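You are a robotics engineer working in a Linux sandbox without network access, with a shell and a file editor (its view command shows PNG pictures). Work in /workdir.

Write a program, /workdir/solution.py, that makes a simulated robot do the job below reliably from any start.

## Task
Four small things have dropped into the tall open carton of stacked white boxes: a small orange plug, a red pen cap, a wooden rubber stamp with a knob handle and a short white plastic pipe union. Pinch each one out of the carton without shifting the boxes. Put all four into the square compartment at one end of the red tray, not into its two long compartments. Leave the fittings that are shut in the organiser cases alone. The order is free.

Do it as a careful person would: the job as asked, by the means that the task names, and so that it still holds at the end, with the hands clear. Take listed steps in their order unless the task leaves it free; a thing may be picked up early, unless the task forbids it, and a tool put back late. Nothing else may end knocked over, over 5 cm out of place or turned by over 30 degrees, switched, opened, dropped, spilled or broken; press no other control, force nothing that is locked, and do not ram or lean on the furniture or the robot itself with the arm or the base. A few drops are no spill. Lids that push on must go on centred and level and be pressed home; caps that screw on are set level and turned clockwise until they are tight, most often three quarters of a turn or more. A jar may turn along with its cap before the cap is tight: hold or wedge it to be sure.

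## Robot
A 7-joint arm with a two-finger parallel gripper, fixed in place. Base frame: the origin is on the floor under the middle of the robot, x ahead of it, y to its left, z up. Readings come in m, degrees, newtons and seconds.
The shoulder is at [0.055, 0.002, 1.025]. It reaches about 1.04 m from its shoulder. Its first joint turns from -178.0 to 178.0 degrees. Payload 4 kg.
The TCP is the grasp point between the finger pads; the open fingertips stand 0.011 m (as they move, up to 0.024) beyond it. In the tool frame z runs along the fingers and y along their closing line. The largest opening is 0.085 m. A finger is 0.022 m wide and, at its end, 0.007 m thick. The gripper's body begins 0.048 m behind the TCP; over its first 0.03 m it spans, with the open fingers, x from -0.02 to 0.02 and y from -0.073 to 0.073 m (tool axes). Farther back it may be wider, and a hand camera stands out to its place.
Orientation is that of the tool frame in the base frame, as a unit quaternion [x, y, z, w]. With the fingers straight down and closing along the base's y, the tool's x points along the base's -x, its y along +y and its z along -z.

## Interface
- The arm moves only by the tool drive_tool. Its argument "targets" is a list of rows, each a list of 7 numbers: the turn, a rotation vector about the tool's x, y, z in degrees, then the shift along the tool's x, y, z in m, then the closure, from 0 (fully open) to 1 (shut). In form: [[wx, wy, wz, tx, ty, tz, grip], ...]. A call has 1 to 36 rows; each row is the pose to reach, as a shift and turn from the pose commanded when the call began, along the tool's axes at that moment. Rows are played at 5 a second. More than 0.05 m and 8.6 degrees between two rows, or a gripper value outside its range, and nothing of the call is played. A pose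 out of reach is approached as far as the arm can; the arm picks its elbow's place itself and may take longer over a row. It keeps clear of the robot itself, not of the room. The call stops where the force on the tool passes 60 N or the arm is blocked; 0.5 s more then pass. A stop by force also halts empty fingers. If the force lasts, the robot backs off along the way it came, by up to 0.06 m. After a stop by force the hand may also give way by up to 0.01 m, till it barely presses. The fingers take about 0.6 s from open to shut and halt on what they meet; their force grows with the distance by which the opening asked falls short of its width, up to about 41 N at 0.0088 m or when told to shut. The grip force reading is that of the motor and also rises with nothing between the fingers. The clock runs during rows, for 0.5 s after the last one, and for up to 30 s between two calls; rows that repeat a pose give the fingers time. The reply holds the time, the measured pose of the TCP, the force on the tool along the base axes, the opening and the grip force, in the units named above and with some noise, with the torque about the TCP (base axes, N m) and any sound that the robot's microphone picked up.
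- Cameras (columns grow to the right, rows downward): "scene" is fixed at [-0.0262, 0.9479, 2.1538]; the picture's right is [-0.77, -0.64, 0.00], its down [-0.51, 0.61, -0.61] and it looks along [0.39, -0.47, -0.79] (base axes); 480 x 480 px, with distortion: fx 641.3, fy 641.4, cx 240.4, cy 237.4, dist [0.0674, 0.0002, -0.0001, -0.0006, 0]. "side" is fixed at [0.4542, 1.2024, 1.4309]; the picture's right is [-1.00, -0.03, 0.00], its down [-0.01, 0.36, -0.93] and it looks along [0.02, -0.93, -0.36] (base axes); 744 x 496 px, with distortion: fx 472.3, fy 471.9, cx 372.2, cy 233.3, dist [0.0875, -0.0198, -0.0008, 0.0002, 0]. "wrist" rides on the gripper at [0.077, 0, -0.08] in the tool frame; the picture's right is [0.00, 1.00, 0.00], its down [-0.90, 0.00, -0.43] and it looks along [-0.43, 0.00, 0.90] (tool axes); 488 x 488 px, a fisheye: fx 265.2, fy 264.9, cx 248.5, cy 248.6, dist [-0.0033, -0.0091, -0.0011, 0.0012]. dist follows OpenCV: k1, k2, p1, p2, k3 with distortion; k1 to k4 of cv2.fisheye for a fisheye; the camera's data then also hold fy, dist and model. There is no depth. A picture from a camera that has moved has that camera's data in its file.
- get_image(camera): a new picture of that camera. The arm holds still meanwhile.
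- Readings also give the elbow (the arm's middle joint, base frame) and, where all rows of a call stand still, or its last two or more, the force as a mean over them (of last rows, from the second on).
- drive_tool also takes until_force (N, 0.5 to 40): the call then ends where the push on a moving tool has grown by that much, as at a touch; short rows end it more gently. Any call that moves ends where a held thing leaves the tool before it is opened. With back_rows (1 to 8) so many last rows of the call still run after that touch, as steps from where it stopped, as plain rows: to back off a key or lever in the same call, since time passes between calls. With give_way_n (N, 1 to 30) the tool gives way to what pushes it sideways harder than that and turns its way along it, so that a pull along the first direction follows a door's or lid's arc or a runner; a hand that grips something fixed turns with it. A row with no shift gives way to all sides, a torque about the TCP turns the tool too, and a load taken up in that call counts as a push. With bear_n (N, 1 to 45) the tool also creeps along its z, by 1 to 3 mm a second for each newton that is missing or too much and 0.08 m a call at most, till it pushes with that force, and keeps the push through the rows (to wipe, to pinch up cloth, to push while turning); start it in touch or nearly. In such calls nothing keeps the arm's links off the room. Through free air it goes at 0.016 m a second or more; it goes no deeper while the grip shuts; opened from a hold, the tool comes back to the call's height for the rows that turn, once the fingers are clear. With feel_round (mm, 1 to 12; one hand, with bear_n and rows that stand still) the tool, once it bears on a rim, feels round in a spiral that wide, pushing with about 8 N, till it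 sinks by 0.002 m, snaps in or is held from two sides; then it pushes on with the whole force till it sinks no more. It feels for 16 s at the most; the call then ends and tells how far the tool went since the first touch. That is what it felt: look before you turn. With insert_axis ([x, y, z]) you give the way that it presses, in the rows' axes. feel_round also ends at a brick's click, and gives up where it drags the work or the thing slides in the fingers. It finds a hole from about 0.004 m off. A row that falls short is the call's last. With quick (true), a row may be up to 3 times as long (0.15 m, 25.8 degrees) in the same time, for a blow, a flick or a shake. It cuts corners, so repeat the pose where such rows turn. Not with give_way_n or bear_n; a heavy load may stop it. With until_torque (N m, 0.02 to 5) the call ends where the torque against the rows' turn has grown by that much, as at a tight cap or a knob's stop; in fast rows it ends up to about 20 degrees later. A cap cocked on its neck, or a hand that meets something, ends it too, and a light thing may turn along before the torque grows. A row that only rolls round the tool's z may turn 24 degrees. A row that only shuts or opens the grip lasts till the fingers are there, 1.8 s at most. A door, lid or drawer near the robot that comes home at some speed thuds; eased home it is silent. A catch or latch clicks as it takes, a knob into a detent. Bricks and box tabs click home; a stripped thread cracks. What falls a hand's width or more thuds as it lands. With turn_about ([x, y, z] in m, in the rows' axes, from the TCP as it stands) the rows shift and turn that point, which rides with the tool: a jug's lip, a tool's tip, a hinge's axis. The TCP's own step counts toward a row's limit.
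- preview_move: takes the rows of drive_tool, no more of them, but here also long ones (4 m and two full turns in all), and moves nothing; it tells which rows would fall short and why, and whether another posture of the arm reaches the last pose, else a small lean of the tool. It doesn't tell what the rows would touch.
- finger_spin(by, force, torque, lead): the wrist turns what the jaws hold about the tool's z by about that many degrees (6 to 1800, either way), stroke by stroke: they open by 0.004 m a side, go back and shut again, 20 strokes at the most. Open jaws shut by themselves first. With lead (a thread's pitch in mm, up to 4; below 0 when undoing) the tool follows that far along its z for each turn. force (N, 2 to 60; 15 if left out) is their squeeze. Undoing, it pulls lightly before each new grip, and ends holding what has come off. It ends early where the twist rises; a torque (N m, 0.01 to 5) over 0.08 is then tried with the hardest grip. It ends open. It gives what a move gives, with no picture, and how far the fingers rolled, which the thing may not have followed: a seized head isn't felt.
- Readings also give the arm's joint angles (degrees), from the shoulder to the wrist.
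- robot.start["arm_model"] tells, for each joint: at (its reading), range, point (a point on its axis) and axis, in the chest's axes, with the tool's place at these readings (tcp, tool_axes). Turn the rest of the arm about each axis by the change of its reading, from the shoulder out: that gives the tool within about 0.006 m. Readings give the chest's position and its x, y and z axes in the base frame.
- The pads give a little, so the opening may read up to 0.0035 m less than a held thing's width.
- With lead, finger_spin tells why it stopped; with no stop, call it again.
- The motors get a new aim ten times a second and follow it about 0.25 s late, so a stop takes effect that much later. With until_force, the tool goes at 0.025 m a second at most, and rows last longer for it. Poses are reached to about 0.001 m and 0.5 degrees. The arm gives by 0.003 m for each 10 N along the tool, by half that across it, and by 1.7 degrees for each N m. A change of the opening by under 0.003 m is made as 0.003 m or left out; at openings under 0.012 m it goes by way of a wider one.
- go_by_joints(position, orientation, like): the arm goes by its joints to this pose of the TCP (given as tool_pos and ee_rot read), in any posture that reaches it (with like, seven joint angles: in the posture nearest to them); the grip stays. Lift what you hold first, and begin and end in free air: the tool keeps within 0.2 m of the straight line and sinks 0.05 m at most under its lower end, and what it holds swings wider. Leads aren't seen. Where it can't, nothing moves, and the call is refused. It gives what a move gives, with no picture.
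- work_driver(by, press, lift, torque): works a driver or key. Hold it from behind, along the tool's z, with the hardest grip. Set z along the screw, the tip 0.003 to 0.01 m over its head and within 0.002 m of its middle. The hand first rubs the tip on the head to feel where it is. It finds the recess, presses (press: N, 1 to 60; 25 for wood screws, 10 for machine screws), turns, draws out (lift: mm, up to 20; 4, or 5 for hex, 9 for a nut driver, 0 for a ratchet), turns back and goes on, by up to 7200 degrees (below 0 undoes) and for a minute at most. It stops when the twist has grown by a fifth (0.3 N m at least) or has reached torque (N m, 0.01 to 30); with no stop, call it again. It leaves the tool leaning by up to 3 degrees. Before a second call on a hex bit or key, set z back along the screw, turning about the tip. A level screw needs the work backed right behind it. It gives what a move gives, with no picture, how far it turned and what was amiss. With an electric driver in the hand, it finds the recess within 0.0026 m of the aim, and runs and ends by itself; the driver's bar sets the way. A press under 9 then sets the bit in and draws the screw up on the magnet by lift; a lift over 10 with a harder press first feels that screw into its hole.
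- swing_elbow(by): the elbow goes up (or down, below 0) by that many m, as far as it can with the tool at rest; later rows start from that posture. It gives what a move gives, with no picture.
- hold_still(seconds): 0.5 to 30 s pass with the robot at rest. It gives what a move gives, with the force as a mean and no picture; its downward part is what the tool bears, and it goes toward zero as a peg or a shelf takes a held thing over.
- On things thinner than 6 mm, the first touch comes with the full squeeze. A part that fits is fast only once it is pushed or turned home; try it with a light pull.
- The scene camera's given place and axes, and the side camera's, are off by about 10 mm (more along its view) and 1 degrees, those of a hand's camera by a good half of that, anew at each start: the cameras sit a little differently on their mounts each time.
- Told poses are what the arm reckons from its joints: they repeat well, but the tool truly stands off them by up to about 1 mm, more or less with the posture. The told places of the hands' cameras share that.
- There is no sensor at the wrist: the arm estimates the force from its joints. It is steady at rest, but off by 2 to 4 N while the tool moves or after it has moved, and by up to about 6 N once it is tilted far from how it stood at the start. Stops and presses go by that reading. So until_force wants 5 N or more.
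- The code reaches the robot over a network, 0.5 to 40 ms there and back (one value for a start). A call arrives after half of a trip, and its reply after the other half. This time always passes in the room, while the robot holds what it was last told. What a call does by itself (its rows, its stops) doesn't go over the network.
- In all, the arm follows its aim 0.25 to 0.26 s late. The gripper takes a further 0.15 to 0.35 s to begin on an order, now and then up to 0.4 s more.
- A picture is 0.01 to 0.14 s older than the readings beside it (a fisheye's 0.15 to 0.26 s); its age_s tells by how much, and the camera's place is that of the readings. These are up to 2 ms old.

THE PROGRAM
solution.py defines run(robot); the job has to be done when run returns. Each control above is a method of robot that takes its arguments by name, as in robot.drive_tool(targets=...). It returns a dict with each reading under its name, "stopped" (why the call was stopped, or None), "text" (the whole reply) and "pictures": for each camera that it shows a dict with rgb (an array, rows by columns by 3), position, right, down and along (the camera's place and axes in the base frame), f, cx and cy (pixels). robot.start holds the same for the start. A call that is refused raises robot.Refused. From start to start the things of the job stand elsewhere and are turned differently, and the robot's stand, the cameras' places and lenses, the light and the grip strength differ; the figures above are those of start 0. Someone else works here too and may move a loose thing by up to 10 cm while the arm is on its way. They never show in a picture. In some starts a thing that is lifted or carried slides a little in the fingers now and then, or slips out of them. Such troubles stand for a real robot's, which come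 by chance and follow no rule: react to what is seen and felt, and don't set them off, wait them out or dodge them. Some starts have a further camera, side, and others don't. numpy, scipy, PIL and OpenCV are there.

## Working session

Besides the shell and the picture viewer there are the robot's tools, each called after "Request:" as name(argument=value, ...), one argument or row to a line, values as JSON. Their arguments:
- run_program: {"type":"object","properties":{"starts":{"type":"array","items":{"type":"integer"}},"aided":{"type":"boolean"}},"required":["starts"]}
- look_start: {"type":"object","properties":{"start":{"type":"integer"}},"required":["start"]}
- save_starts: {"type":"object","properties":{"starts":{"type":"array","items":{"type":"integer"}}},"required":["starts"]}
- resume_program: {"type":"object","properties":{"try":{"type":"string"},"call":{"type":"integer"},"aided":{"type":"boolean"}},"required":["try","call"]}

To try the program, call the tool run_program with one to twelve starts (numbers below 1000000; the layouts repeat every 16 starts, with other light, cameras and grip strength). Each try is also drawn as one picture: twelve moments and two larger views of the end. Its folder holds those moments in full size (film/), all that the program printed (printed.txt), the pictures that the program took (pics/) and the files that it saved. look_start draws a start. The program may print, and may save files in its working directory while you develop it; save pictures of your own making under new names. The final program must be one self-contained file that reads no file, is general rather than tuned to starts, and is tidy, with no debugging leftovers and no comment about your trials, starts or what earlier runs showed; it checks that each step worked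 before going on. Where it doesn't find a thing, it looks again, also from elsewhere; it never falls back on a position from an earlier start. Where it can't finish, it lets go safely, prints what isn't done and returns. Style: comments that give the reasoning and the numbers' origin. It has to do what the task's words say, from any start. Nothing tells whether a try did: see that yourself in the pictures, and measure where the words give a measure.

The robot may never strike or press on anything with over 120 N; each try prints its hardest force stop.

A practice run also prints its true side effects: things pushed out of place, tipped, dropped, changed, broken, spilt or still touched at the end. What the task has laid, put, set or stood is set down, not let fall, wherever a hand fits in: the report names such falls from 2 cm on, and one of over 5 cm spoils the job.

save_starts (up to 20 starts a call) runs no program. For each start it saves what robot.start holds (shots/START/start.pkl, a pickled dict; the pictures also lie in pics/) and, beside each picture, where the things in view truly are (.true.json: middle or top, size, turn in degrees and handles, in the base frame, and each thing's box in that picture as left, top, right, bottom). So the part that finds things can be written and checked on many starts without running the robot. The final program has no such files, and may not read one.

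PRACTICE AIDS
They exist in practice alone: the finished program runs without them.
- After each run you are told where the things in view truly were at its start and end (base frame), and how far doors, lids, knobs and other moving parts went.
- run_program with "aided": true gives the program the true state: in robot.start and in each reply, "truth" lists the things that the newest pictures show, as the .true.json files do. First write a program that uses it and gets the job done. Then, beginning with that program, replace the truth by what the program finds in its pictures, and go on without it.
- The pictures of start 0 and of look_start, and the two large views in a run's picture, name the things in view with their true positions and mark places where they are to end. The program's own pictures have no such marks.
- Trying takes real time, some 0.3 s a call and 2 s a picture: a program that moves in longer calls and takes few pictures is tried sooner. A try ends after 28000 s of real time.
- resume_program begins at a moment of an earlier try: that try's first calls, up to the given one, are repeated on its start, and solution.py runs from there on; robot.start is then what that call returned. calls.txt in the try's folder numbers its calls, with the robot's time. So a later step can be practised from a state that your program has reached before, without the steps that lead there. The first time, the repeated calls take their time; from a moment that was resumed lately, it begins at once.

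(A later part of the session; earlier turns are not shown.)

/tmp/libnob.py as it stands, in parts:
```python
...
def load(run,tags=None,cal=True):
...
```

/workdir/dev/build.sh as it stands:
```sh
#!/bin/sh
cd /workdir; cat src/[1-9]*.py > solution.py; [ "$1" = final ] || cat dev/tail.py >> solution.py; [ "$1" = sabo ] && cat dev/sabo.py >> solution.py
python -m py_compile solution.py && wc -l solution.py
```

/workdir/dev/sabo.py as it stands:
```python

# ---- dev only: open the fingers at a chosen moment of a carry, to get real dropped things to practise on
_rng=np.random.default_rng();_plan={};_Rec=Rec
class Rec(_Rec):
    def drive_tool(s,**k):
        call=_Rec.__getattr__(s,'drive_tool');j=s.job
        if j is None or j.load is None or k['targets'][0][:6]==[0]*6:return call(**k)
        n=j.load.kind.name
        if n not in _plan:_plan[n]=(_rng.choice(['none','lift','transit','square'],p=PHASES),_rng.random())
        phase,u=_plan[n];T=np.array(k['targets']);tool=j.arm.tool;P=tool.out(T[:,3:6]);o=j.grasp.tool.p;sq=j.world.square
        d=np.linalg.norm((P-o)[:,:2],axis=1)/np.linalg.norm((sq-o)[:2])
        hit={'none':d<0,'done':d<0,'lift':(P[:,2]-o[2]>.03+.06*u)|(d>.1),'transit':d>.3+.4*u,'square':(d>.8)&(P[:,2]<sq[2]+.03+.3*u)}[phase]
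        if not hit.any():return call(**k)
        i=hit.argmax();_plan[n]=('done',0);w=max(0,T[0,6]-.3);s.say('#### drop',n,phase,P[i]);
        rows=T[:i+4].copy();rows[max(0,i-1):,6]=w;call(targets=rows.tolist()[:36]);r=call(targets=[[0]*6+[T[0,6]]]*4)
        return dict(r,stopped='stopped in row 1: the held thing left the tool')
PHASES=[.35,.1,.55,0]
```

Request:
run_program(
  starts=[96,97,98,99,100,101,102],
)

```text
start 96: the program ran to its end; ended at 434 s after 192 calls; force stops 0; side effects: none; picture: runs/025_start96/film.png
truly, at the start (base frame, m): pipe plug middle [0.601, 0.389, 1.163], turned -135.0 degrees; parts tray middle [0.419, 0.523, 0.926], turned 55.0 degrees; rubber stamp middle [0.477, 0.279, 1.192], turned -45.0 degrees; marker cap middle [0.506, 0.342, 1.174], turned -135.0 degrees; pipe union middle [0.676, 0.355, 1.193], turned 95.0 degrees; right tall carton flap middle [0.526, 0.145, 1.117], turned to 262.0 degrees (shut 0.0, open 190.0); hose kit box middle [0.655, 0.117, 1.11], turned -140.0 degrees; diode box middle [0.594, 0.189, 1.212], turned -129.0 degrees; relay box middle [0.591, 0.209, 1.176], turned -131.0 degrees; breaker box middle [0.686, 0.088, 1.171], turned -140.0 degrees; lamp box middle [0.703, 0.098, 1.202], turned -53.0 degrees; hose kit box middle [0.521, 0.278, 1.108], turned -140.0 degrees; level sender box middle [0.652, 0.234, 1.177], turned -126.0 degrees; tall carton middle [0.638, 0.239, 1.035], turned -135.0 degrees; solenoid box middle [0.664, 0.244, 1.218], turned -122.0 degrees; hose kit box middle [0.755, 0.2, 1.11], turned -140.0 degrees
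truly, at the end (base frame, m): pipe plug middle [0.497, 0.599, 0.896], turned -35.0 degrees; parts tray middle [0.418, 0.523, 0.926], turned 55.0 degrees; rubber stamp middle [0.461, 0.634, 0.901], turned -39.0 degrees; marker cap middle [0.472, 0.597, 0.907], turned -143.0 degrees; pipe union middle [0.525, 0.623, 0.926], turned 80.0 degrees; front tall carton flap middle [0.475, 0.43, 1.117], turned to 243.6 degrees (shut 0.0, open 190.0); right taped organiser latch middle [0.617, 0.784, 0.969], turned to -0.0 degrees (shut 0.0, open 75.0); right flat organiser latch middle [0.587, 0.784, 0.892], turned to -0.0 degrees (shut 0.0, open 75.0); hose kit box middle [0.621, 0.362, 1.108], turned -140.0 degrees; hose kit box middle [0.521, 0.278, 1.108], turned -140.0 degrees; hose barb middle [0.708, 0.697, 0.926], turned -116.0 degrees; drain plug middle [0.738, 0.654, 0.926], turned -118.0 degrees; hex nut middle [0.716, 0.636, 0.87], turned -133.0 degrees; hose barb middle [0.755, 0.573, 0.874], turned -125.0 degrees
truly, parts that move: right tall carton flap turns from 0 (shut) to 190 (open) degrees: 262 at the start, 262 to 262 on the way, 262 at the end; front tall carton flap turns from 0 (shut) to 190 (open) degrees: 243.5 at the start, 243.5 to 243.6 on the way, 243.6 at the end; back tall carton flap turns from 0 (shut) to 190 (open) degrees: 262 at the start, 262 to 262 on the way, 262 at the end; left tall carton flap turns from 0 (shut) to 190 (open) degrees: 256 at the start, 256 to 256 on the way, 256 at the end; right taped organiser latch turns from 0 (shut) to 75 (open) degrees: -0 at the start, -0 to -0 on the way, -0 at the end; right grey organiser latch turns from 0 (shut) to 75 (open) degrees: -0 at the start, -0 to -0 on the way, -0 at the end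; right flat organiser latch turns from 0 (shut) to 75 (open) degrees: -0 at the start, -0 to -0 on the way, -0 at the end; taped organiser lid turns from 0 (shut) to 115 (open) degrees: 2.3 at the start, 2.3 to 2.3 on the way, 2.3 at the end
the rubber stamp slipped; looking again
All four things are in the square compartment.

start 97: the program ran to its end; ended at 346 s after 179 calls; force stops 0; side effects: none; picture: runs/025_start97/film.png
truly, at the start (base frame, m): pipe plug middle [0.672, 0.318, 1.163], turned -135.0 degrees; parts tray middle [0.453, 0.552, 0.926], turned -135.0 degrees; rubber stamp middle [0.548, 0.209, 1.192], turned -45.0 degrees; marker cap middle [0.577, 0.271, 1.174], turned -135.0 degrees; pipe union middle [0.75, 0.267, 1.193], turned 146.0 degrees; right tall carton flap middle [0.596, 0.075, 1.117], turned to 262.0 degrees (shut 0.0, open 190.0); hose kit box middle [0.591, 0.207, 1.108], turned -140.0 degrees; relay box middle [0.662, 0.138, 1.176], turned -131.0 degrees; diode box middle [0.664, 0.118, 1.212], turned -129.0 degrees; hose kit box middle [0.726, 0.046, 1.11], turned -140.0 degrees; breaker box middle [0.757, 0.017, 1.171], turned -140.0 degrees; level sender box middle [0.723, 0.164, 1.177], turned -126.0 degrees; tall carton middle [0.709, 0.168, 1.035], turned -135.0 degrees; front tall carton flap middle [0.545, 0.359, 1.117], turned to 243.5 degrees (shut 0.0, open 190.0); lamp box middle [0.774, 0.028, 1.202], turned -53.0 degrees; solenoid box middle [0.735, 0.173, 1.218], turned -122.0 degrees
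truly, at the end (base frame, m): pipe plug middle [0.39, 0.487, 0.896], turned -119.0 degrees; parts tray middle [0.453, 0.552, 0.926], turned -135.0 degrees; rubber stamp middle [0.381, 0.449, 0.925], turned -5.0 degrees; marker cap middle [0.312, 0.479, 0.894], turned -57.0 degrees; pipe union middle [0.349, 0.503, 0.926], turned -77.0 degrees; front tall carton flap middle [0.545, 0.359, 1.117], turned to 243.6 degrees (shut 0.0, open 190.0); hose kit box middle [0.691, 0.291, 1.108], turned -140.0 degrees; hose kit box middle [0.591, 0.207, 1.108], turned -140.0 degrees; right taped organiser latch middle [0.688, 0.714, 0.969], turned to -0.0 degrees (shut 0.0, open 75.0); relay box middle [0.662, 0.138, 1.176], turned -131.0 degrees; right flat organiser latch middle [0.658, 0.713, 0.892], turned to -0.0 degrees (shut 0.0, open 75.0); level sender box middle [0.723, 0.164, 1.177], turned -126.0 degrees; tall carton middle [0.709, 0.168, 1.035], turned -135.0 degrees; solenoid box middle [0.735, 0.173, 1.218], turned -122.0 degrees; hose barb middle [0.779, 0.626, 0.926], turned -116.0 degrees; diode box middle [0.664, 0.118, 1.212], turned -129.0 degrees
truly, parts that move: right tall carton flap turns from 0 (shut) to 190 (open) degrees: 262 at the start, 262 to 262 on the way, 262 at the end; front tall carton flap turns from 0 (shut) to 190 (open) degrees: 243.5 at the start, 243.5 to 243.6 on the way, 243.6 at the end; left tall carton flap turns from 0 (shut) to 190 (open) degrees: 256 at the start, 256 to 256.1 on the way, 256.1 at the end; back tall carton flap turns from 0 (shut) to 190 (open) degrees: 262 at the start, 262 to 262 on the way, 262 at the end; right taped organiser latch turns from 0 (shut) to 75 (open) degrees: -0 at the start, -0 to -0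 on the way, -0 at the end; right flat organiser latch turns from 0 (shut) to 75 (open) degrees: -0 at the start, -0 to -0 on the way, -0 at the end
the red pen cap slipped; looking again
the pipe union slipped; looking again
All four things are in the square compartment.

start 98: the program ran to its end; ended at 306 s after 148 calls; force stops 0; side effects: none; picture: runs/025_start98/film.png
truly, at the start (base frame, m): pipe plug middle [0.65, -0.15, 1.163], turned -180.0 degrees; parts tray middle [0.642, 0.165, 0.926], turned -4.0 degrees; rubber stamp middle [0.494, -0.116, 1.192], turned -173.0 degrees; marker cap middle [0.55, -0.116, 1.174], turned -180.0 degrees; pipe union middle [0.672, -0.314, 1.196], turned -50.0 degrees; front tall carton flap middle [0.59, -0.032, 1.117], turned to 243.5 degrees (shut 0.0, open 190.0); hose kit box middle [0.515, -0.172, 1.108], turned 175.0 degrees; hose kit box middle [0.644, -0.183, 1.108], turned 175.0 degrees; right tall carton flap middle [0.424, -0.269, 1.117], turned to 262.0 degrees (shut 0.0, open 190.0); relay box middle [0.516, -0.27, 1.176], turned -176.0 degrees; diode box middle [0.503, -0.286, 1.212], turned -174.0 degrees; level sender box middle [0.577, -0.296, 1.177], turned -171.0 degrees; tall carton middle [0.57, -0.282, 1.035], turned -180.0 degrees
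truly, at the end (base frame, m): pipe plug middle [0.796, 0.16, 0.896], turned -156.0 degrees; parts tray middle [0.642, 0.165, 0.926], turned -4.0 degrees; rubber stamp middle [0.75, 0.133, 0.925], turned -155.0 degrees; marker cap middle [0.742, 0.164, 0.907], turned -174.0 degrees; pipe union middle [0.763, 0.192, 0.926], turned 27.0 degrees; front tall carton flap middle [0.589, -0.032, 1.117], turned to 243.6 degrees (shut 0.0, open 190.0); right taped organiser latch middle [0.941, 0.118, 0.969], turned to -0.0 degrees (shut 0.0, open 75.0); hose kit box middle [0.644, -0.183, 1.108], turned 175.0 degrees; hose barb middle [0.943, -0.008, 0.926], turned -161.0 degrees; drain plug middle [0.934, -0.06, 0.926], turned -163.0 degrees; right flat organiser latch middle [0.92, 0.139, 0.892], turned to -0.0 degrees (shut 0.0, open 75.0); hex nut middle [0.906, -0.057, 0.87], turned -178.0 degrees; right scuffed organiser latch middle [0.945, -0.216, 1.05], turned to -0.0 degrees (shut 0.0, open 75.0); hose kit box middle [0.515, -0.172, 1.108], turned 175.0 degrees; hose barb middle [0.889, -0.129, 0.874], turned -170.0 degrees; right grey organiser latch middle [0.949, -0.228, 1.15], turned to -0.0 degrees (shut 0.0, open 75.0)
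truly, parts that move: front tall carton flap turns from 0 (shut) to 190 (open) degrees: 243.5 at the start, 243.5 to 243.6 on the way, 243.6 at the end; right tall carton flap turns from 0 (shut) to 190 (open) degrees: 262 at the start, 262 to 262 on the way, 262 at the end; back tall carton flap turns from 0 (shut) to 190 (open) degrees: 262 at the start, 262 to 262 on the way, 262 at the end; left tall carton flap turns from 0 (shut) to 190 (open) degrees: 256 at the start, 256 to 256.1 on the way, 256.1 at the end; right grey organiser latch turns from 0 (shut) to 75 (open) degrees: -0 at the start, -0 to -0 on the way, -0 at the end; right taped organiser latch turns from 0 (shut) to 75 (open) degrees: -0 at the start, -0 to -0 on the way, -0 at the end; right scuffed organiser latch turns from 0 (shut) to 75 (open) degrees: -0 at the start, -0 to -0 on the way, -0 at the end; right slim organiser latch turns from 0 (shut) to 75 (open) degrees: -0 at the start, -0 to -0 on the way, -0 at the end
All four things are in the square compartment.

start 99: the program ran to its end; ended at 298 s after 149 calls; force stops 0; side effects: none; picture: runs/025_start99/film.png
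truly, at the start (base frame, m): pipe plug middle [0.672, 0.318, 1.163], turned -135.0 degrees; parts tray middle [0.453, 0.552, 0.926], turned -135.0 degrees; rubber stamp middle [0.548, 0.209, 1.192], turned -45.0 degrees; marker cap middle [0.577, 0.271, 1.174], turned -135.0 degrees; pipe union middle [0.798, 0.218, 1.196], turned -37.0 degrees; right tall carton flap middle [0.596, 0.075, 1.117], turned to 262.0 degrees (shut 0.0, open 190.0); hose kit box middle [0.591, 0.207, 1.108], turned -140.0 degrees; relay box middle [0.662, 0.138, 1.176], turned -131.0 degrees; diode box middle [0.664, 0.118, 1.212], turned -129.0 degrees; hose kit box middle [0.726, 0.046, 1.11], turned -140.0 degrees; breaker box middle [0.757, 0.017, 1.171], turned -140.0 degrees; level sender box middle [0.723, 0.164, 1.177], turned -126.0 degrees; tall carton middle [0.709, 0.168, 1.035], turned -135.0 degrees; lamp box middle [0.774, 0.028, 1.202], turned -53.0 degrees; front tall carton flap middle [0.545, 0.359, 1.117], turned to 243.5 degrees (shut 0.0, open 190.0); solenoid box middle [0.735, 0.173, 1.218], turned -122.0 degrees
truly, at the end (base frame, m): pipe plug middle [0.378, 0.491, 0.896], turned -110.0 degrees; parts tray middle [0.453, 0.552, 0.926], turned -135.0 degrees; rubber stamp middle [0.332, 0.479, 0.925], turned 70.0 degrees; marker cap middle [0.36, 0.46, 0.907], turned -107.0 degrees; pipe union middle [0.398, 0.448, 0.926], turned -89.0 degrees; front tall carton flap middle [0.545, 0.359, 1.117], turned to 243.6 degrees (shut 0.0, open 190.0); right taped organiser latch middle [0.688, 0.714, 0.969], turned to -0.0 degrees (shut 0.0, open 75.0); right flat organiser latch middle [0.658, 0.713, 0.892], turned to -0.0 degrees (shut 0.0, open 75.0); hose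 kit box middle [0.591, 0.207, 1.108], turned -140.0 degrees; hose kit box middle [0.691, 0.291, 1.108], turned -140.0 degrees
truly, parts that move: right tall carton flap turns from 0 (shut) to 190 (open) degrees: 262 at the start, 262 to 262 on the way, 262 at the end; front tall carton flap turns from 0 (shut) to 190 (open) degrees: 243.5 at the start, 243.5 to 243.6 on the way, 243.6 at the end; left tall carton flap turns from 0 (shut) to 190 (open) degrees: 256 at the start, 256 to 256.1 on the way, 256.1 at the end; back tall carton flap turns from 0 (shut) to 190 (open) degrees: 262 at the start, 262 to 262 on the way, 262 at the end; right taped organiser latch turns from 0 (shut) to 75 (open) degrees: -0 at the start, -0 to -0 on the way, -0 at the end; right flat organiser latch turns from 0 (shut) to 75 (open) degrees: -0 at the start, -0 to -0 on the way, -0 at the end
All four things are in the square compartment.

start 100: the program ran to its end; ended at 727 s after 330 calls; force stops 0; side effects: marker/cap on the floor; picture: runs/025_start100/film.png
truly, at the start (base frame, m): pipe plug middle [0.636, 0.424, 1.163], turned -135.0 degrees; parts tray middle [0.417, 0.658, 0.926], turned -135.0 degrees; rubber stamp middle [0.506, 0.334, 1.192], turned 59.0 degrees; marker cap middle [0.542, 0.377, 1.174], turned -135.0 degrees; pipe union middle [0.744, 0.357, 1.193], turned -125.0 degrees; right tall carton flap middle [0.561, 0.181, 1.117], turned to 262.0 degrees (shut 0.0, open 190.0); diode box middle [0.629, 0.224, 1.212], turned -129.0 degrees; relay box middle [0.626, 0.245, 1.176], turned -131.0 degrees; hose kit box middle [0.556, 0.313, 1.108], turned -140.0 degrees; hose kit box middle [0.691, 0.152, 1.11], turned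 -140.0 degrees; breaker box middle [0.721, 0.123, 1.171], turned -140.0 degrees; lamp box middle [0.739, 0.134, 1.202], turned -53.0 degrees; level sender box middle [0.688, 0.27, 1.177], turned -126.0 degrees; tall carton middle [0.673, 0.274, 1.035], turned -135.0 degrees; solenoid box middle [0.699, 0.279, 1.218], turned -122.0 degrees; front tall carton flap middle [0.51, 0.465, 1.117], turned to 243.5 degrees (shut 0.0, open 190.0)
truly, at the end (base frame, m): pipe plug middle [0.341, 0.592, 0.896], turned 163.0 degrees; parts tray middle [0.417, 0.658, 0.926], turned -135.0 degrees; rubber stamp middle [0.297, 0.581, 0.925], turned 135.0 degrees; marker cap middle [0.117, 0.366, 0.008], turned -29.0 degrees; pipe union middle [0.368, 0.551, 0.926], turned 159.0 degrees; front tall carton flap middle [0.51, 0.465, 1.117], turned to 243.6 degrees (shut 0.0, open 190.0); hose kit box middle [0.556, 0.313, 1.108], turned -140.0 degrees; hose kit box middle [0.656, 0.397, 1.108], turned -140.0 degrees
truly, parts that move: right tall carton flap turns from 0 (shut) to 190 (open) degrees: 262 at the start, 262 to 262 on the way, 262 at the end; front tall carton flap turns from 0 (shut) to 190 (open) degrees: 243.5 at the start, 243.5 to 243.6 on the way, 243.6 at the end; back tall carton flap turns from 0 (shut) to 190 (open) degrees: 262 at the start, 262 to 262 on the way, 262 at the end; left tall carton flap turns from 0 (shut) to 190 (open) degrees: 256 at the start, 256 to 256 on the way, 256 at the end; right taped organiser latch turns from 0 (shut) to 75 (open) degrees: -0 at the start, -0 to -0 on the way, -0 at the end; right flat organiser latch turns from 0 (shut) to 75 (open) degrees: -0 at the start, -0 to -0 on the way, -0 at the end; right slim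 organiser latch turns from 0 (shut) to 75 (open) degrees: -0 at the start, -0 to -0 on the way, -0 at the end; right bottom organiser latch turns from 0 (shut) to 75 (open) degrees: -0 at the start, -0 to -0 on the way, -0 at the end
the orange plug slipped; looking again
the orange plug slipped; looking again
the red pen cap slipped; looking again
no clear grasp for the red pen cap; looking again
All four things are in the square compartment.

start 101: the program ran to its end; ended at 387 s after 195 calls; force stops 0; side effects: none; picture: runs/025_start101/film.png
truly, at the start (base frame, m): pipe plug middle [0.566, 0.283, 1.163], turned -45.0 degrees; parts tray middle [0.332, 0.064, 0.926], turned -45.0 degrees; rubber stamp middle [0.675, 0.159, 1.192], turned 45.0 degrees; marker cap middle [0.613, 0.188, 1.174], turned -45.0 degrees; pipe union middle [0.627, 0.389, 1.193], turned 70.0 degrees; front tall carton flap middle [0.525, 0.156, 1.117], turned to 243.5 degrees (shut 0.0, open 190.0); hose kit box middle [0.677, 0.202, 1.108], turned -50.0 degrees; hose kit box middle [0.593, 0.302, 1.108], turned -50.0 degrees; right tall carton flap middle [0.809, 0.207, 1.117], turned to 262.0 degrees (shut 0.0, open 190.0); relay box middle [0.745, 0.273, 1.176], turned -41.0 degrees
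truly, at the end (base frame, m): pipe plug middle [0.401, -0.024, 0.896], turned -126.0 degrees; parts tray middle [0.332, 0.064, 0.926], turned -45.0 degrees; rubber stamp middle [0.418, -0.054, 0.925], turned 27.0 degrees; marker cap middle [0.44, -0.017, 0.907], turned -73.0 degrees; pipe union middle [0.421, 0.013, 0.926], turned 44.0 degrees; front tall carton flap middle [0.525, 0.157, 1.117], turned to 243.6 degrees (shut 0.0, open 190.0); hose kit box middle [0.677, 0.202, 1.108], turned -50.0 degrees; hose kit box middle [0.593, 0.302, 1.108], turned -50.0 degrees; relay box middle [0.745, 0.273, 1.176], turned -41.0 degrees; right tall carton flap middle [0.809, 0.207, 1.117], turned to 262.0 degrees (shut 0.0, open 190.0); diode box middle [0.766, 0.275, 1.212], turned -39.0 degrees; level sender box middle [0.72, 0.334, 1.177], turned -36.0 degrees; tall carton middle [0.716, 0.32, 1.035], turned -45.0 degrees; solenoid box middle [0.71, 0.346, 1.218], turned -32.0 degrees; left tall carton flap middle [0.616, 0.438, 1.114], turned to 256.1 degrees (shut 0.0, open 190.0); right taped organiser latch middle [0.17, 0.299, 0.969], turned to -0.0 degrees (shut 0.0, open 75.0)
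truly, parts that move: front tall carton flap turns from 0 (shut) to 190 (open) degrees: 243.5 at the start, 243.5 to 243.6 on the way, 243.6 at the end; right tall carton flap turns from 0 (shut) to 190 (open) degrees: 262 at the start, 262 to 262 on the way, 262 at the end; right grey organiser latch turns from 0 (shut) to 75 (open) degrees: -0 at the start, -0 to -0 on the way, -0 at the end; left tall carton flap turns from 0 (shut) to 190 (open) degrees: 256 at the start, 256 to 256.1 on the way, 256.1 at the end; right scuffed organiser latch turns from 0 (shut) to 75 (open) degrees: -0 at the start, -0 to -0 on the way, -0 at the end; right taped organiser latch turns from 0 (shut) to 75 (open) degrees: -0 at the start, -0 to -0 on the way, -0 at the end; right flat organiser latch turns from 0 (shut) to 75 (open) degrees: -0 at the start, -0 to -0 on the way, -0 at the end
the orange plug slipped; looking again
the pipe union slipped; looking again
All four things are in the square compartment.

start 102: the program ran to its end; ended at 339 s after 156 calls; force stops 0; side effects: none; picture: runs/025_start102/film.png
truly, at the start (base frame, m): pipe plug middle [0.636, 0.354, 1.163], turned -135.0 degrees; parts tray middle [0.424, 0.525, 0.926], turned -118.0 degrees; rubber stamp middle [0.491, 0.28, 1.192], turned 116.0 degrees; marker cap middle [0.542, 0.307, 1.174], turned -135.0 degrees; pipe union middle [0.736, 0.292, 1.193], turned 8.0 degrees; right tall carton flap middle [0.561, 0.11, 1.117], turned to 262.0 degrees (shut 0.0, open 190.0); hose kit box middle [0.556, 0.243, 1.108], turned -140.0 degrees; diode box middle [0.629, 0.154, 1.212], turned -129.0 degrees; relay box middle [0.626, 0.174, 1.176], turned -131.0 degrees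; hose kit box middle [0.691, 0.081, 1.11], turned -140.0 degrees; breaker box middle [0.721, 0.052, 1.171], turned -140.0 degrees; level sender box middle [0.688, 0.199, 1.177], turned -126.0 degrees; lamp box middle [0.739, 0.063, 1.202], turned -53.0 degrees; tall carton middle [0.673, 0.204, 1.035], turned -135.0 degrees; solenoid box middle [0.699, 0.209, 1.218], turned -122.0 degrees; front tall carton flap middle [0.51, 0.394, 1.117], turned to 243.5 degrees (shut 0.0, open 190.0)
truly, at the end (base frame, m): pipe plug middle [0.375, 0.388, 0.896], turned -178.0 degrees; parts tray middle [0.424, 0.525, 0.926], turned -118.0 degrees; rubber stamp middle [0.34, 0.447, 0.925], turned -118.0 degrees; marker cap middle [0.378, 0.446, 0.907], turned -101.0 degrees; pipe union middle [0.404, 0.419, 0.926], turned -82.0 degrees; front tall carton flap middle [0.51, 0.394, 1.117], turned to 243.6 degrees (shut 0.0, open 190.0); hose kit box middle [0.556, 0.242, 1.108], turned -140.0 degrees; hose kit box middle [0.656, 0.326, 1.108], turned -140.0 degrees; right tall carton flap middle [0.561, 0.11, 1.117], turned to 262.0 degrees (shut 0.0, open 190.0); relay box middle [0.626, 0.174, 1.176], turned -131.0 degrees; diode box middle [0.629, 0.154, 1.212], turned -129.0 degrees; level sender box middle [0.688, 0.199, 1.177], turned -126.0 degrees; tall carton middle [0.673, 0.204, 1.035], turned -135.0 degrees; solenoid box middle [0.699, 0.209, 1.218], turned -122.0 degrees
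truly, parts that move: right tall carton flap turns from 0 (shut) to 190 (open) degrees: 262 at the start, 262 to 262 on the way, 262 at the end; front tall carton flap turns from 0 (shut) to 190 (open) degrees: 243.5 at the start, 243.5 to 243.6 on the way, 243.6 at the end; back tall carton flap turns from 0 (shut) to 190 (open) degrees: 262 at the start, 262 to 262 on the way, 262 at the end; left tall carton flap turns from 0 (shut) to 190 (open) degrees: 256 at the start, 256 to 256.1 on the way, 256.1 at the end; right flat organiser latch turns from 0 (shut) to 75 (open) degrees: -0 at the start, -0 to -0 on the way, -0 at the end; right taped organiser latch turns from 0 (shut) to 75 (open) degrees: -0 at the start, -0 to -0 on the way, -0 at the end
All four things are in the square compartment.
```

View /workdir/runs/025_start100/film.png

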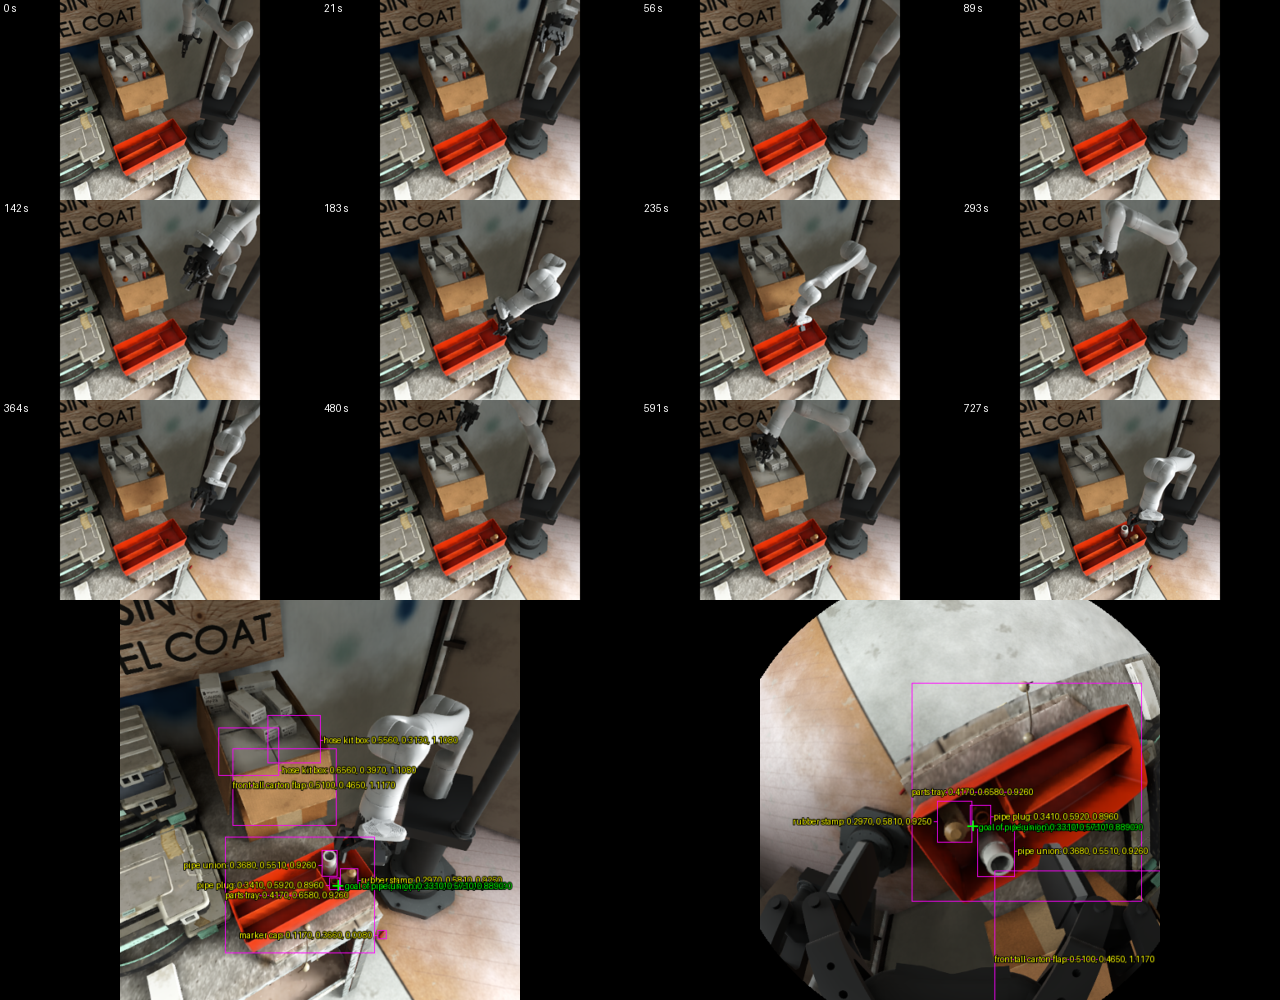

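```bash
cd /workdir/runs/025_start100; cat printed.txt; ls pics | head -5; ls pics | wc -l; awk '{printf "%s:%s:%s ", $1,$2,substr($4,1,5)}' calls.txt | cut -d' ' -f60-260; cat pics/$(ls pics | grep json | sed -n 40p); cd ../../dev; cp -r ../src ../src_025; sh build.sh
```

```text
the orange plug slipped; looking again
the orange plug slipped; looking again
the red pen cap slipped; looking again
no clear grasp for the red pen cap; looking again
All four things are in the square compartment.
000_scene.json
000_scene.png
000_side.json
000_side.png
000_wrist.json
222
60:102.2:drive 61:102.2:get_i 62:105.8:drive 63:105.8:get_i 64:109.5:drive 65:109.6:get_i 66:142.1:drive 67:146.7:drive 68:146.7:get_i 69:150.3:drive 70:150.4:get_i 71:152.8:drive 72:154.0:drive 73:155.2:drive 74:158.1:drive 75:159.7:hold_ 76:161.7:hold_ 77:164.3:drive 78:166.7:drive 79:166.7:get_i 80:172.2:go_by 81:173.3:hold_ 82:173.3:get_i 83:178.2:go_by 84:179.3:hold_ 85:179.3:get_i 86:182.7:drive 87:182.7:get_i 88:193.9:drive 89:202.4:drive 90:209.5:drive 91:212.0:drive 92:212.9:drive 93:214.3:drive 94:215.5:drive 95:216.7:drive 96:218.0:drive 97:219.7:drive 98:219.7:get_i 99:222.2:drive 100:222.2:get_i 101:224.2:drive 102:225.2:drive 103:231.1:drive 104:232.2:drive 105:233.3:drive 106:234.8:drive 107:239.2:drive 108:245.2:drive 109:245.3:get_i 110:247.6:drive 111:251.9:drive 112:252.3:drive 113:253.9:hold_ 114:255.9:hold_ 115:257.8:drive 116:260.5:drive 117:262.8:drive 118:262.8:get_i 119:267.0:drive 120:267.1:get_i 121:270.4:go_by 122:271.4:hold_ 123:271.5:get_i 124:276.1:go_by 125:277.1:hold_ 126:277.2:get_i 127:283.1:drive 128:284.8:drive 129:288.3:drive 130:289.6:drive 131:289.7:get_i 132:292.7:drive 133:292.7:get_i 134:294.8:drive 135:296.0:drive 136:297.1:drive 137:301.7:drive 138:303.3:hold_ 139:305.3:hold_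 140:309.9:drive 141:312.3:drive 142:312.3:get_i 143:313.8:drive 144:315.5:drive 145:317.4:drive 146:317.5:get_i 147:322.1:go_by 148:323.1:hold_ 149:323.2:get_i 150:326.9:go_by 151:327.9:hold_ 152:328.0:get_i 153:337.4:drive 154:337.5:get_i 155:341.6:drive 156:341.7:get_i 157:345.6:go_by 158:346.6:hold_ 159:346.6:get_i 160:351.3:go_by 161:352.3:hold_ 162:352.4:get_i 163:363.8:drive 164:365.6:drive 165:369.1:drive 166:369.1:get_i 167:372.4:drive 168:372.5:get_i 169:374.9:drive 170:375.9:drive 171:377.0:drive 172:379.9:drive 173:382.9:drive 174:382.9:get_i 175:384.9:drive 176:389.2:drive 177:393.2:drive 178:395.2:drive 179:397.3:drive 180:397.4:get_i 181:400.6:drive 182:402.9:drive 183:403.0:get_i 184:407.8:go_by 185:408.8:hold_ 186:408.9:get_i 187:413.0:go_by 188:414.0:hold_ 189:414.0:get_i 190:418.1:go_by 191:419.1:hold_ 192:419.1:get_i 193:427.2:drive 194:427.2:get_i 195:431.4:drive 196:431.4:get_i 197:436.2:go_by 198:437.2:hold_ 199:437.3:get_i 200:441.9:go_by 201:442.9:hold_ 202:443.0:get_i 203:454.3:go_by 204:455.3:hold_ 205:455.4:get_i 206:458.5:drive 207:458.6:get_i 208:461.5:drive 209:461.6:get_i 210:463.9:drive 211:464.0:get_i 212:472.8:drive 213:472.9:get_i 214:475.4:drive 215:475.5:get_i 216:479.8:drive 217:479.9:get_i 218:482.7:go_by 219:483.7:hold_ 220:483.8:get_i 221:488.1:go_by 222:489.1:hold_ 223:489.1:get_i 224:491.4:go_by 225:492.4:hold_ 226:492.5:get_i 227:495.2:drive 228:495.3:get_i 229:498.2:drive 230:498.3:get_i 231:505.4:drive 232:505.4:get_i 233:508.6:drive 234:508.6:get_i 235:510.6:drive 236:510.6:get_i 237:515.6:go_by 238:516.6:hold_ 239:516.7:get_i 240:525.7:go_by 241:526.8:hold_ 242:526.8:get_i 243:531.6:go_by 244:532.6:hold_ 245:532.6:get_i 246:534.8:go_by 247:535.8:hold_ 248:535.8:get_i 249:537.3:drive 250:540.0:drive 251:541.9:drive 252:541.9:get_i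 253:550.8:drive 254:550.9:get_i 255:554.2:drive 256:554.3:get_i 257:557.5:drive 258:557.5:get_i 259:560.9:drive 260:560.9:get_i
{"position": [0.3468, 0.4557, 1.2525], "right": [0.4858, -0.8481, -0.2119], "down": [-0.8728, -0.484, -0.0635], "along": [-0.0487, 0.2158, -0.9752], "f": 265.2, "cx": 248.5, "cy": 248.6, "fy": 264.9, "dist": [-0.0033, -0.0091, -0.0011, 0.0012], "model": "fisheye", "age_s": 0.17}2325 solution.py
```

```bash
cd /workdir/dev; grep -h -B6 'left the tool' ../runs/0{04,05,06,07,08,09,10,12,19,20}*/log.txt 2>/dev/null | grep -c 'left the tool'; for r in ../runs/0{06,07,08,09,10,11,12,13,19,20,24}_*; do [ -f $r/log.txt ] && awk -v r=$(basename $r) '/ pinch drive_tool 5  t/{for(i=1;i<=NF;i++)if($i=="t")t0=$(i+1)} /left the tool/{for(i=1;i<=NF;i++)if($i=="t"){t=$(i+1);p=$(i+2) $(i+3) $(i+4)}; match($0,/row [0-9]+/); print r,$2,$3,$4,$5,$6,"dt",t-t0,p,substr($0,RSTART,RLENGTH)}' $r/log.txt; done; ls ../runs/025_start100/film
```

```text
15
006_start0 deliver go drive_tool 12 t dt 8 [0.5074,0.6239,1.0556] row 12
006_start10 pinch drive_tool 2 t 248.7 dt 1.2 [0.7224,0.2912,1.2793] row 2
007_start19 deliver go drive_tool 5 t dt 11 [0.3852,0.4897,1.0317] row 5
008_start12 deliver go drive_tool 14 t dt 5.5 [0.623,0.0972,1.2632] row 14
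008_start20 pinch drive_tool 2 t 260.8 dt 1.2 [0.512,0.3411,1.2753] row 2
010_start37 deliver go drive_tool 20 t dt 5.6 [0.4472,0.0861,1.2587] row 14
010_start37 deliver go drive_tool 14 t dt 4.9 [0.471,0.0002,1.2638] row 12
011_start64 deliver go drive_tool 12 t dt 7.9 [0.477,0.6283,1.0552] row 11
011_start65 deliver go drive_tool 14 t dt 5.7 [0.3834,0.4489,1.0544] row 9
011_start65 deliver go drive_tool 12 t dt 4.8 [0.5164,0.3481,1.2623] row 5
011_start73 pinch drive_tool 2 t 464.5 dt 1.4 [0.2777,-0.4243,1.276] row 2
011_start73 hunt look_round tour go drive_tool dt 5.8 [0.2783,-0.4204,1.2842] row 1
011_start73 deliver go drive_tool 4 t dt 1.8 [0.5494,-0.3544,1.0195] row 1
012_start42 deliver lower drive_tool 4 10 dt 15.3 [0.362,0.4732,0.9331] row 4
013_start81 deliver go cross drive_tool 15 dt 5.9 [0.3485,0.4853,1.3006] row 15
013_start95 deliver lower drive_tool 4 10 dt 22.4 [0.3676,0.5728,0.9986] row 2
020_start58 pinch drive_tool 2 t 265.4 dt 1.3 [0.7228,0.2898,1.2787] row 2
024_start38 survey deliver go cross drive_tool dt 11 [0.3837,0.447,1.029] row 4
00_0s.png
01_21s.png
02_56s.png
03_89s.png
04_142s.png
05_183s.png
06_235s.png
07_293s.png
08_364s.png
09_480s.png
10_591s.png
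11_727s.png
```

Request:
run_program(
  starts=[100],
  aided=true,
)

```text
start 100: the program ran to its end; ended at 329 s after 155 calls; force stops 0; side effects: none; picture: runs/026_start100/film.png
truly, at the start (base frame, m): pipe plug middle [0.636, 0.424, 1.163], turned -135.0 degrees; parts tray middle [0.417, 0.658, 0.926], turned -135.0 degrees; rubber stamp middle [0.506, 0.334, 1.192], turned 59.0 degrees; marker cap middle [0.542, 0.377, 1.174], turned -135.0 degrees; pipe union middle [0.744, 0.357, 1.193], turned -125.0 degrees; right tall carton flap middle [0.561, 0.181, 1.117], turned to 262.0 degrees (shut 0.0, open 190.0); diode box middle [0.629, 0.224, 1.212], turned -129.0 degrees; relay box middle [0.626, 0.245, 1.176], turned -131.0 degrees; hose kit box middle [0.556, 0.313, 1.108], turned -140.0 degrees; hose kit box middle [0.691, 0.152, 1.11], turned -140.0 degrees; breaker box middle [0.721, 0.123, 1.171], turned -140.0 degrees; lamp box middle [0.739, 0.134, 1.202], turned -53.0 degrees; level sender box middle [0.688, 0.27, 1.177], turned -126.0 degrees; tall carton middle [0.673, 0.274, 1.035], turned -135.0 degrees; solenoid box middle [0.699, 0.279, 1.218], turned -122.0 degrees; front tall carton flap middle [0.51, 0.465, 1.117], turned to 243.5 degrees (shut 0.0, open 190.0)
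truly, at the end (base frame, m): pipe plug middle [0.309, 0.555, 0.896], turned 31.0 degrees; parts tray middle [0.417, 0.658, 0.926], turned -135.0 degrees; rubber stamp middle [0.32, 0.587, 0.925], turned 138.0 degrees; marker cap middle [0.35, 0.609, 0.894], turned 39.0 degrees; pipe union middle [0.365, 0.554, 0.926], turned 162.0 degrees; front tall carton flap middle [0.51, 0.465, 1.117], turned to 243.6 degrees (shut 0.0, open 190.0); hose kit box middle [0.556, 0.313, 1.108], turned -140.0 degrees
truly, parts that move: right tall carton flap turns from 0 (shut) to 190 (open) degrees: 262 at the start, 262 to 262 on the way, 262 at the end; front tall carton flap turns from 0 (shut) to 190 (open) degrees: 243.5 at the start, 243.5 to 243.6 on the way, 243.6 at the end; back tall carton flap turns from 0 (shut) to 190 (open) degrees: 262 at the start, 262 to 262 on the way, 262 at the end; left tall carton flap turns from 0 (shut) to 190 (open) degrees: 256 at the start, 256 to 256 on the way, 256 at the end; right taped organiser latch turns from 0 (shut) to 75 (open) degrees: -0 at the start, -0 to -0 on the way, -0 at the end; right flat organiser latch turns from 0 (shut) to 75 (open) degrees: -0 at the start, -0 to -0 on the way, -0 at the end
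the red pen cap slipped; looking again
All four things are in the square compartment.
```

```bash
cd /workdir; cat > solution.py <<'E'
def run(robot):
    s = robot.start
    print(s["time_s"], s["tool_pos"], s["stopped"], s["text"][-200:])
    for i in range(4):
        for cam in ("scene", "side", "wrist"):
            r = robot.get_image(camera=cam)
            print(cam, [(x["centre"], x["tilt"]) for x in r.get("truth", []) if x["name"] == "marker cap"])
        r = robot.hold_still(seconds=0.5)
E
python - <<'E'
import json,glob
for f in sorted(glob.glob('/workdir/runs/025_start100/pics/*wrist.json'))[24:50]:
    print(f[-14:-11],json.load(open(f))['position'],end='; ')
E
```

```text
083 [0.3077, 0.5586, 1.4788]; 087 [0.6508, 0.4293, 1.3432]; 090 [0.6572, 0.4346, 1.2895]; 100 [0.4117, 0.566, 1.251]; 104 [0.3386, 0.4216, 1.256]; 107 [0.2095, 0.6047, 1.2378]; 110 [0.3347, 0.6563, 1.2513]; 123 [0.3968, 0.5957, 1.0259]; 126 [0.3966, 0.5954, 0.9933]; 136 [0.3576, 0.6372, 1.1537]; 147 [0.3357, 0.5979, 1.2509]; 149 [0.5044, 0.5304, 1.2366]; 152 [0.3468, 0.4557, 1.2525]; 156 [0.1756, 0.5204, 1.2481]; 161 [0.5779, 0.4034, 1.3381]; 164 [0.5844, 0.4083, 1.2922]; 174 [0.3835, 0.4974, 1.2528]; 178 [0.4041, 0.3549, 1.2514]; 181 [0.2364, 0.4284, 1.2506]; 185 [0.2612, 0.6574, 1.2377]; 187 [0.3412, 0.5906, 1.251]; 189 [0.5057, 0.5574, 1.238]; 193 [0.3509, 0.4488, 1.2527]; 196 [0.1805, 0.5129, 1.2485]; 201 [0.549, 0.3505, 1.3749]; 203 [0.5546, 0.3541, 1.3239]; 
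```

Request:
resume_program(
  try="025_start100",
  call=137,
  aided=true,
)

```text
start 100: the program ran to its end; ended at 313 s after 16 calls; force stops 0; side effects: none; picture: runs/027_start100/film.png
truly, at the start (base frame, m): pipe plug middle [0.636, 0.424, 1.163], turned -135.0 degrees; parts tray middle [0.417, 0.658, 0.926], turned -135.0 degrees; rubber stamp middle [0.506, 0.334, 1.192], turned 59.0 degrees; marker cap middle [0.542, 0.377, 1.174], turned -135.0 degrees; pipe union middle [0.744, 0.357, 1.193], turned -125.0 degrees; right tall carton flap middle [0.561, 0.181, 1.117], turned to 262.0 degrees (shut 0.0, open 190.0); diode box middle [0.629, 0.224, 1.212], turned -129.0 degrees; relay box middle [0.626, 0.245, 1.176], turned -131.0 degrees; hose kit box middle [0.556, 0.313, 1.108], turned -140.0 degrees; hose kit box middle [0.691, 0.152, 1.11], turned -140.0 degrees; breaker box middle [0.721, 0.123, 1.171], turned -140.0 degrees; lamp box middle [0.739, 0.134, 1.202], turned -53.0 degrees; level sender box middle [0.688, 0.27, 1.177], turned -126.0 degrees; tall carton middle [0.673, 0.274, 1.035], turned -135.0 degrees; solenoid box middle [0.699, 0.279, 1.218], turned -122.0 degrees; front tall carton flap middle [0.51, 0.465, 1.117], turned to 243.5 degrees (shut 0.0, open 190.0)
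truly, at the end (base frame, m): pipe plug middle [0.491, 0.541, 0.892], turned -134.0 degrees; parts tray middle [0.417, 0.658, 0.926], turned -135.0 degrees; rubber stamp middle [0.506, 0.334, 1.192], turned 59.0 degrees; marker cap middle [0.309, 0.541, 0.895], turned 85.0 degrees; pipe union middle [0.744, 0.357, 1.193], turned -125.0 degrees; front tall carton flap middle [0.51, 0.465, 1.117], turned to 243.5 degrees (shut 0.0, open 190.0); hose kit box middle [0.556, 0.313, 1.108], turned -140.0 degrees; hose kit box middle [0.656, 0.397, 1.108], turned -140.0 degrees
truly, parts that move: right tall carton flap turns from 0 (shut) to 190 (open) degrees: 262 at the start, 262 to 262 on the way, 262 at the end; front tall carton flap turns from 0 (shut) to 190 (open) degrees: 243.5 at the start, 243.5 to 243.5 on the way, 243.5 at the end; left tall carton flap turns from 0 (shut) to 190 (open) degrees: 256 at the start, 256 to 256 on the way, 256 at the end; right taped organiser latch turns from 0 (shut) to 75 (open) degrees: -0 at the start, -0 to -0 on the way, -0 at the end; right flat organiser latch turns from 0 (shut) to 75 (open) degrees: -0 at the start, -0 to -0 on the way, -0 at the end; right slim organiser latch turns from 0 (shut) to 75 (open) degrees: -0 at the start, -0 to -0 on the way, -0 at the end; right bottom organiser latch turns from 0 (shut) to 75 (open) degrees: -0 at the start, -0 to -0 on the way, -0 at the end
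308.3 [0.3135, 0.5538, 1.264] stopped in row 31: the held thing left the tool; the commanded pose is now the measured one st position: [-0.0, 0.0, 1.0248]
chest axes: [[1.0, 0.0, 0.0], [0.0, 1.0, 0.0], [0.0, 0.0, 1.0]]
heard: thud
stopped in row 31: the held thing left the tool; the commanded pose is now the measured one
scene [([0.288, 0.572, 0.91], 100)]
side [([0.294, 0.568, 0.904], 65)]
wrist [([0.298, 0.555, 0.905], 68)]
scene [([0.309, 0.541, 0.895], 90)]
side [([0.309, 0.541, 0.895], 90)]
wrist [([0.309, 0.541, 0.895], 90)]
scene [([0.309, 0.541, 0.895], 90)]
side [([0.309, 0.541, 0.895], 90)]
wrist [([0.309, 0.541, 0.895], 90)]
scene [([0.309, 0.541, 0.895], 90)]
side [([0.309, 0.541, 0.895], 90)]
wrist [([0.309, 0.541, 0.895], 90)]
```

```bash
cd /workdir/dev
cat sabo.py truthworld.py; head -c 1500 drops.py; echo; grep -h -i 'sabo\|dropp' ../runs/01[13]*/log.txt | cut -c1-200 | head -40; python -c "import mujoco" 2>&1 | tail -1
```

```text
# ---- dev only: open the fingers at a chosen moment of a carry, to get real dropped things to practise on
_rng=np.random.default_rng();_plan={};_Rec=Rec
class Rec(_Rec):
    def drive_tool(s,**k):
        call=_Rec.__getattr__(s,'drive_tool');j=s.job
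        if j is None or j.load is None or k['targets'][0][:6]==[0]*6:return call(**k)
        n=j.load.kind.name
        if n not in _plan:_plan[n]=(_rng.choice(['none','lift','transit','square'],p=PHASES),_rng.random())
        phase,u=_plan[n];T=np.array(k['targets']);tool=j.arm.tool;P=tool.out(T[:,3:6]);o=j.grasp.tool.p;sq=j.world.square
        d=np.linalg.norm((P-o)[:,:2],axis=1)/np.linalg.norm((sq-o)[:2])
        hit={'none':d<0,'done':d<0,'lift':(P[:,2]-o[2]>.03+.06*u)|(d>.1),'transit':d>.3+.4*u,'square':(d>.8)&(P[:,2]<sq[2]+.03+.3*u)}[phase]
        if not hit.any():return call(**k)
        i=hit.argmax();_plan[n]=('done',0);w=max(0,T[0,6]-.3);s.say('#### drop',n,phase,P[i]);
        rows=T[:i+4].copy();rows[max(0,i-1):,6]=w;call(targets=rows.tolist()[:36]);r=call(targets=[[0]*6+[T[0,6]]]*4)
        return dict(r,stopped='stopped in row 1: the held thing left the tool')
PHASES=[.35,.1,.55,0]
TRUE={'pipe plug':PLUG,'marker cap':CAP,'rubber stamp':STAMP,'pipe union':UNION}
REFBOX=[(.073,.141,.07,.13,-5,1.186),(.066,.004,.04,.11,6,1.23),(.054,.146,.06,.12,82,1.218),(-.006,.014,.05,.2,9,1.198),(.054,-.012,.05,.16,4,1.198),(-.022,.015,.052,.115,13,1.238),(-.078,.152,.06,.09,-12,1.25)]
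def true_frame(t):
    k=TRUE[t['name']]
    R=yawed(np.radians(t['yaw']))@turn([0,np.radians(t['tilt']),0])
    return Frame(np.array(t['centre'])-R[:,2]*k.height/2,R)
def true_world(truth):
    T={t['name']:t for t in truth};w=World()
    a=np.radians(T['pipe plug']['yaw']);Rc=yawed(a);C=np.array(T['pipe plug']['centre'])-Rc@[-.08,-.132,0];C[2]=1.19
    w.carton=level_frame(C,a-5*DEG);w.fill=1.153;w.flaps=list(np.radians([8,8,14,26.5]))
    for x,y,sx,sy,yw,top in REFBOX:
        w.boxes.append(block([-sx/2,-sy/2,1.15],[sx/2,sy/2,top]).within(level_frame([*(C+Rc@[x,y,0])[:2],0],a+yw*DEG)))
    t=T['parts tray'];w.tray=level_frame([*t['centre'][:2],.9695],np.radians(t['yaw']))
    for n,k in TRUE.items():w.things[k]=true_frame(T[n])
    return w
"""things dropped at random on the bench between carton and tray, or in the long compartments"""
from lib import *
def make(seed):
    rng=np.random.default_rng(seed);s=int(rng.integers(16))
    class R:start=pickle.load(open(f'../shots/{s}/start.pkl','rb'))
    arm=Arm(R);w=layout(f'start{s}');c=w.carton;w.flaps=list(np.radians([10,14,20,31]));k=KINDS[rng.choice(4,p=[.35,.35,.15,.15])]
    w.clutter=[block([-.55,-.5,-.308],[-.262,-.05,-.185]).within(c),block([-.55,-.22,-.308],[-.29,.3,-.01]).within(c),block([-.55,.235,-.308],[.3,.5,.2]).within(c)]
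    w.things={};S=w.fixtures()
    while True:
        p=c.out([[rng.uniform(-.18,.12),rng.uniform(-.42,-.22),0]])[0];inside=(np.abs(w.tray.into(p)[:2])<TRAY_HALF).all();p[2]=w.bench+.004*inside
        f=level_frame(p,rng.uniform(0,6.3))@k.rests[int(rng.random()<(.5 if k is PLUG else .9))];w.things={k:f}
        if distance_to(S,f.out(k.points),.01).min()>.0005 and not w.in_square(k):break
    return Planner(arm,w),k,f'{seed} L{s} {k.name[-4:]} {"tray" if inside else c.into(k.middle(f))[:2].round(2)}'
def attempt(pl,k):
    w,arm=pl.world,pl.arm
    try:
        r='G';g,_=pl.pick(k,[]);hand=hand_points(g.opening);hover=pl.way_out(g.tool,g.away)[-1]
        r='W';top=arm.polar(arm.azimuth(w.tray.p),.4,1.3,30*DEG);pl.route(top,hover,hand,w.obstacles()+w.floors())
        r='O';del w.things[k];body=np.vstack([hand_points(round(g.load.width,3)),g.load.body]);up=pl.lift(g.tool,body,g.away)[-1]
        p=pl.set_down(g.load,[]);over=pl.w
```

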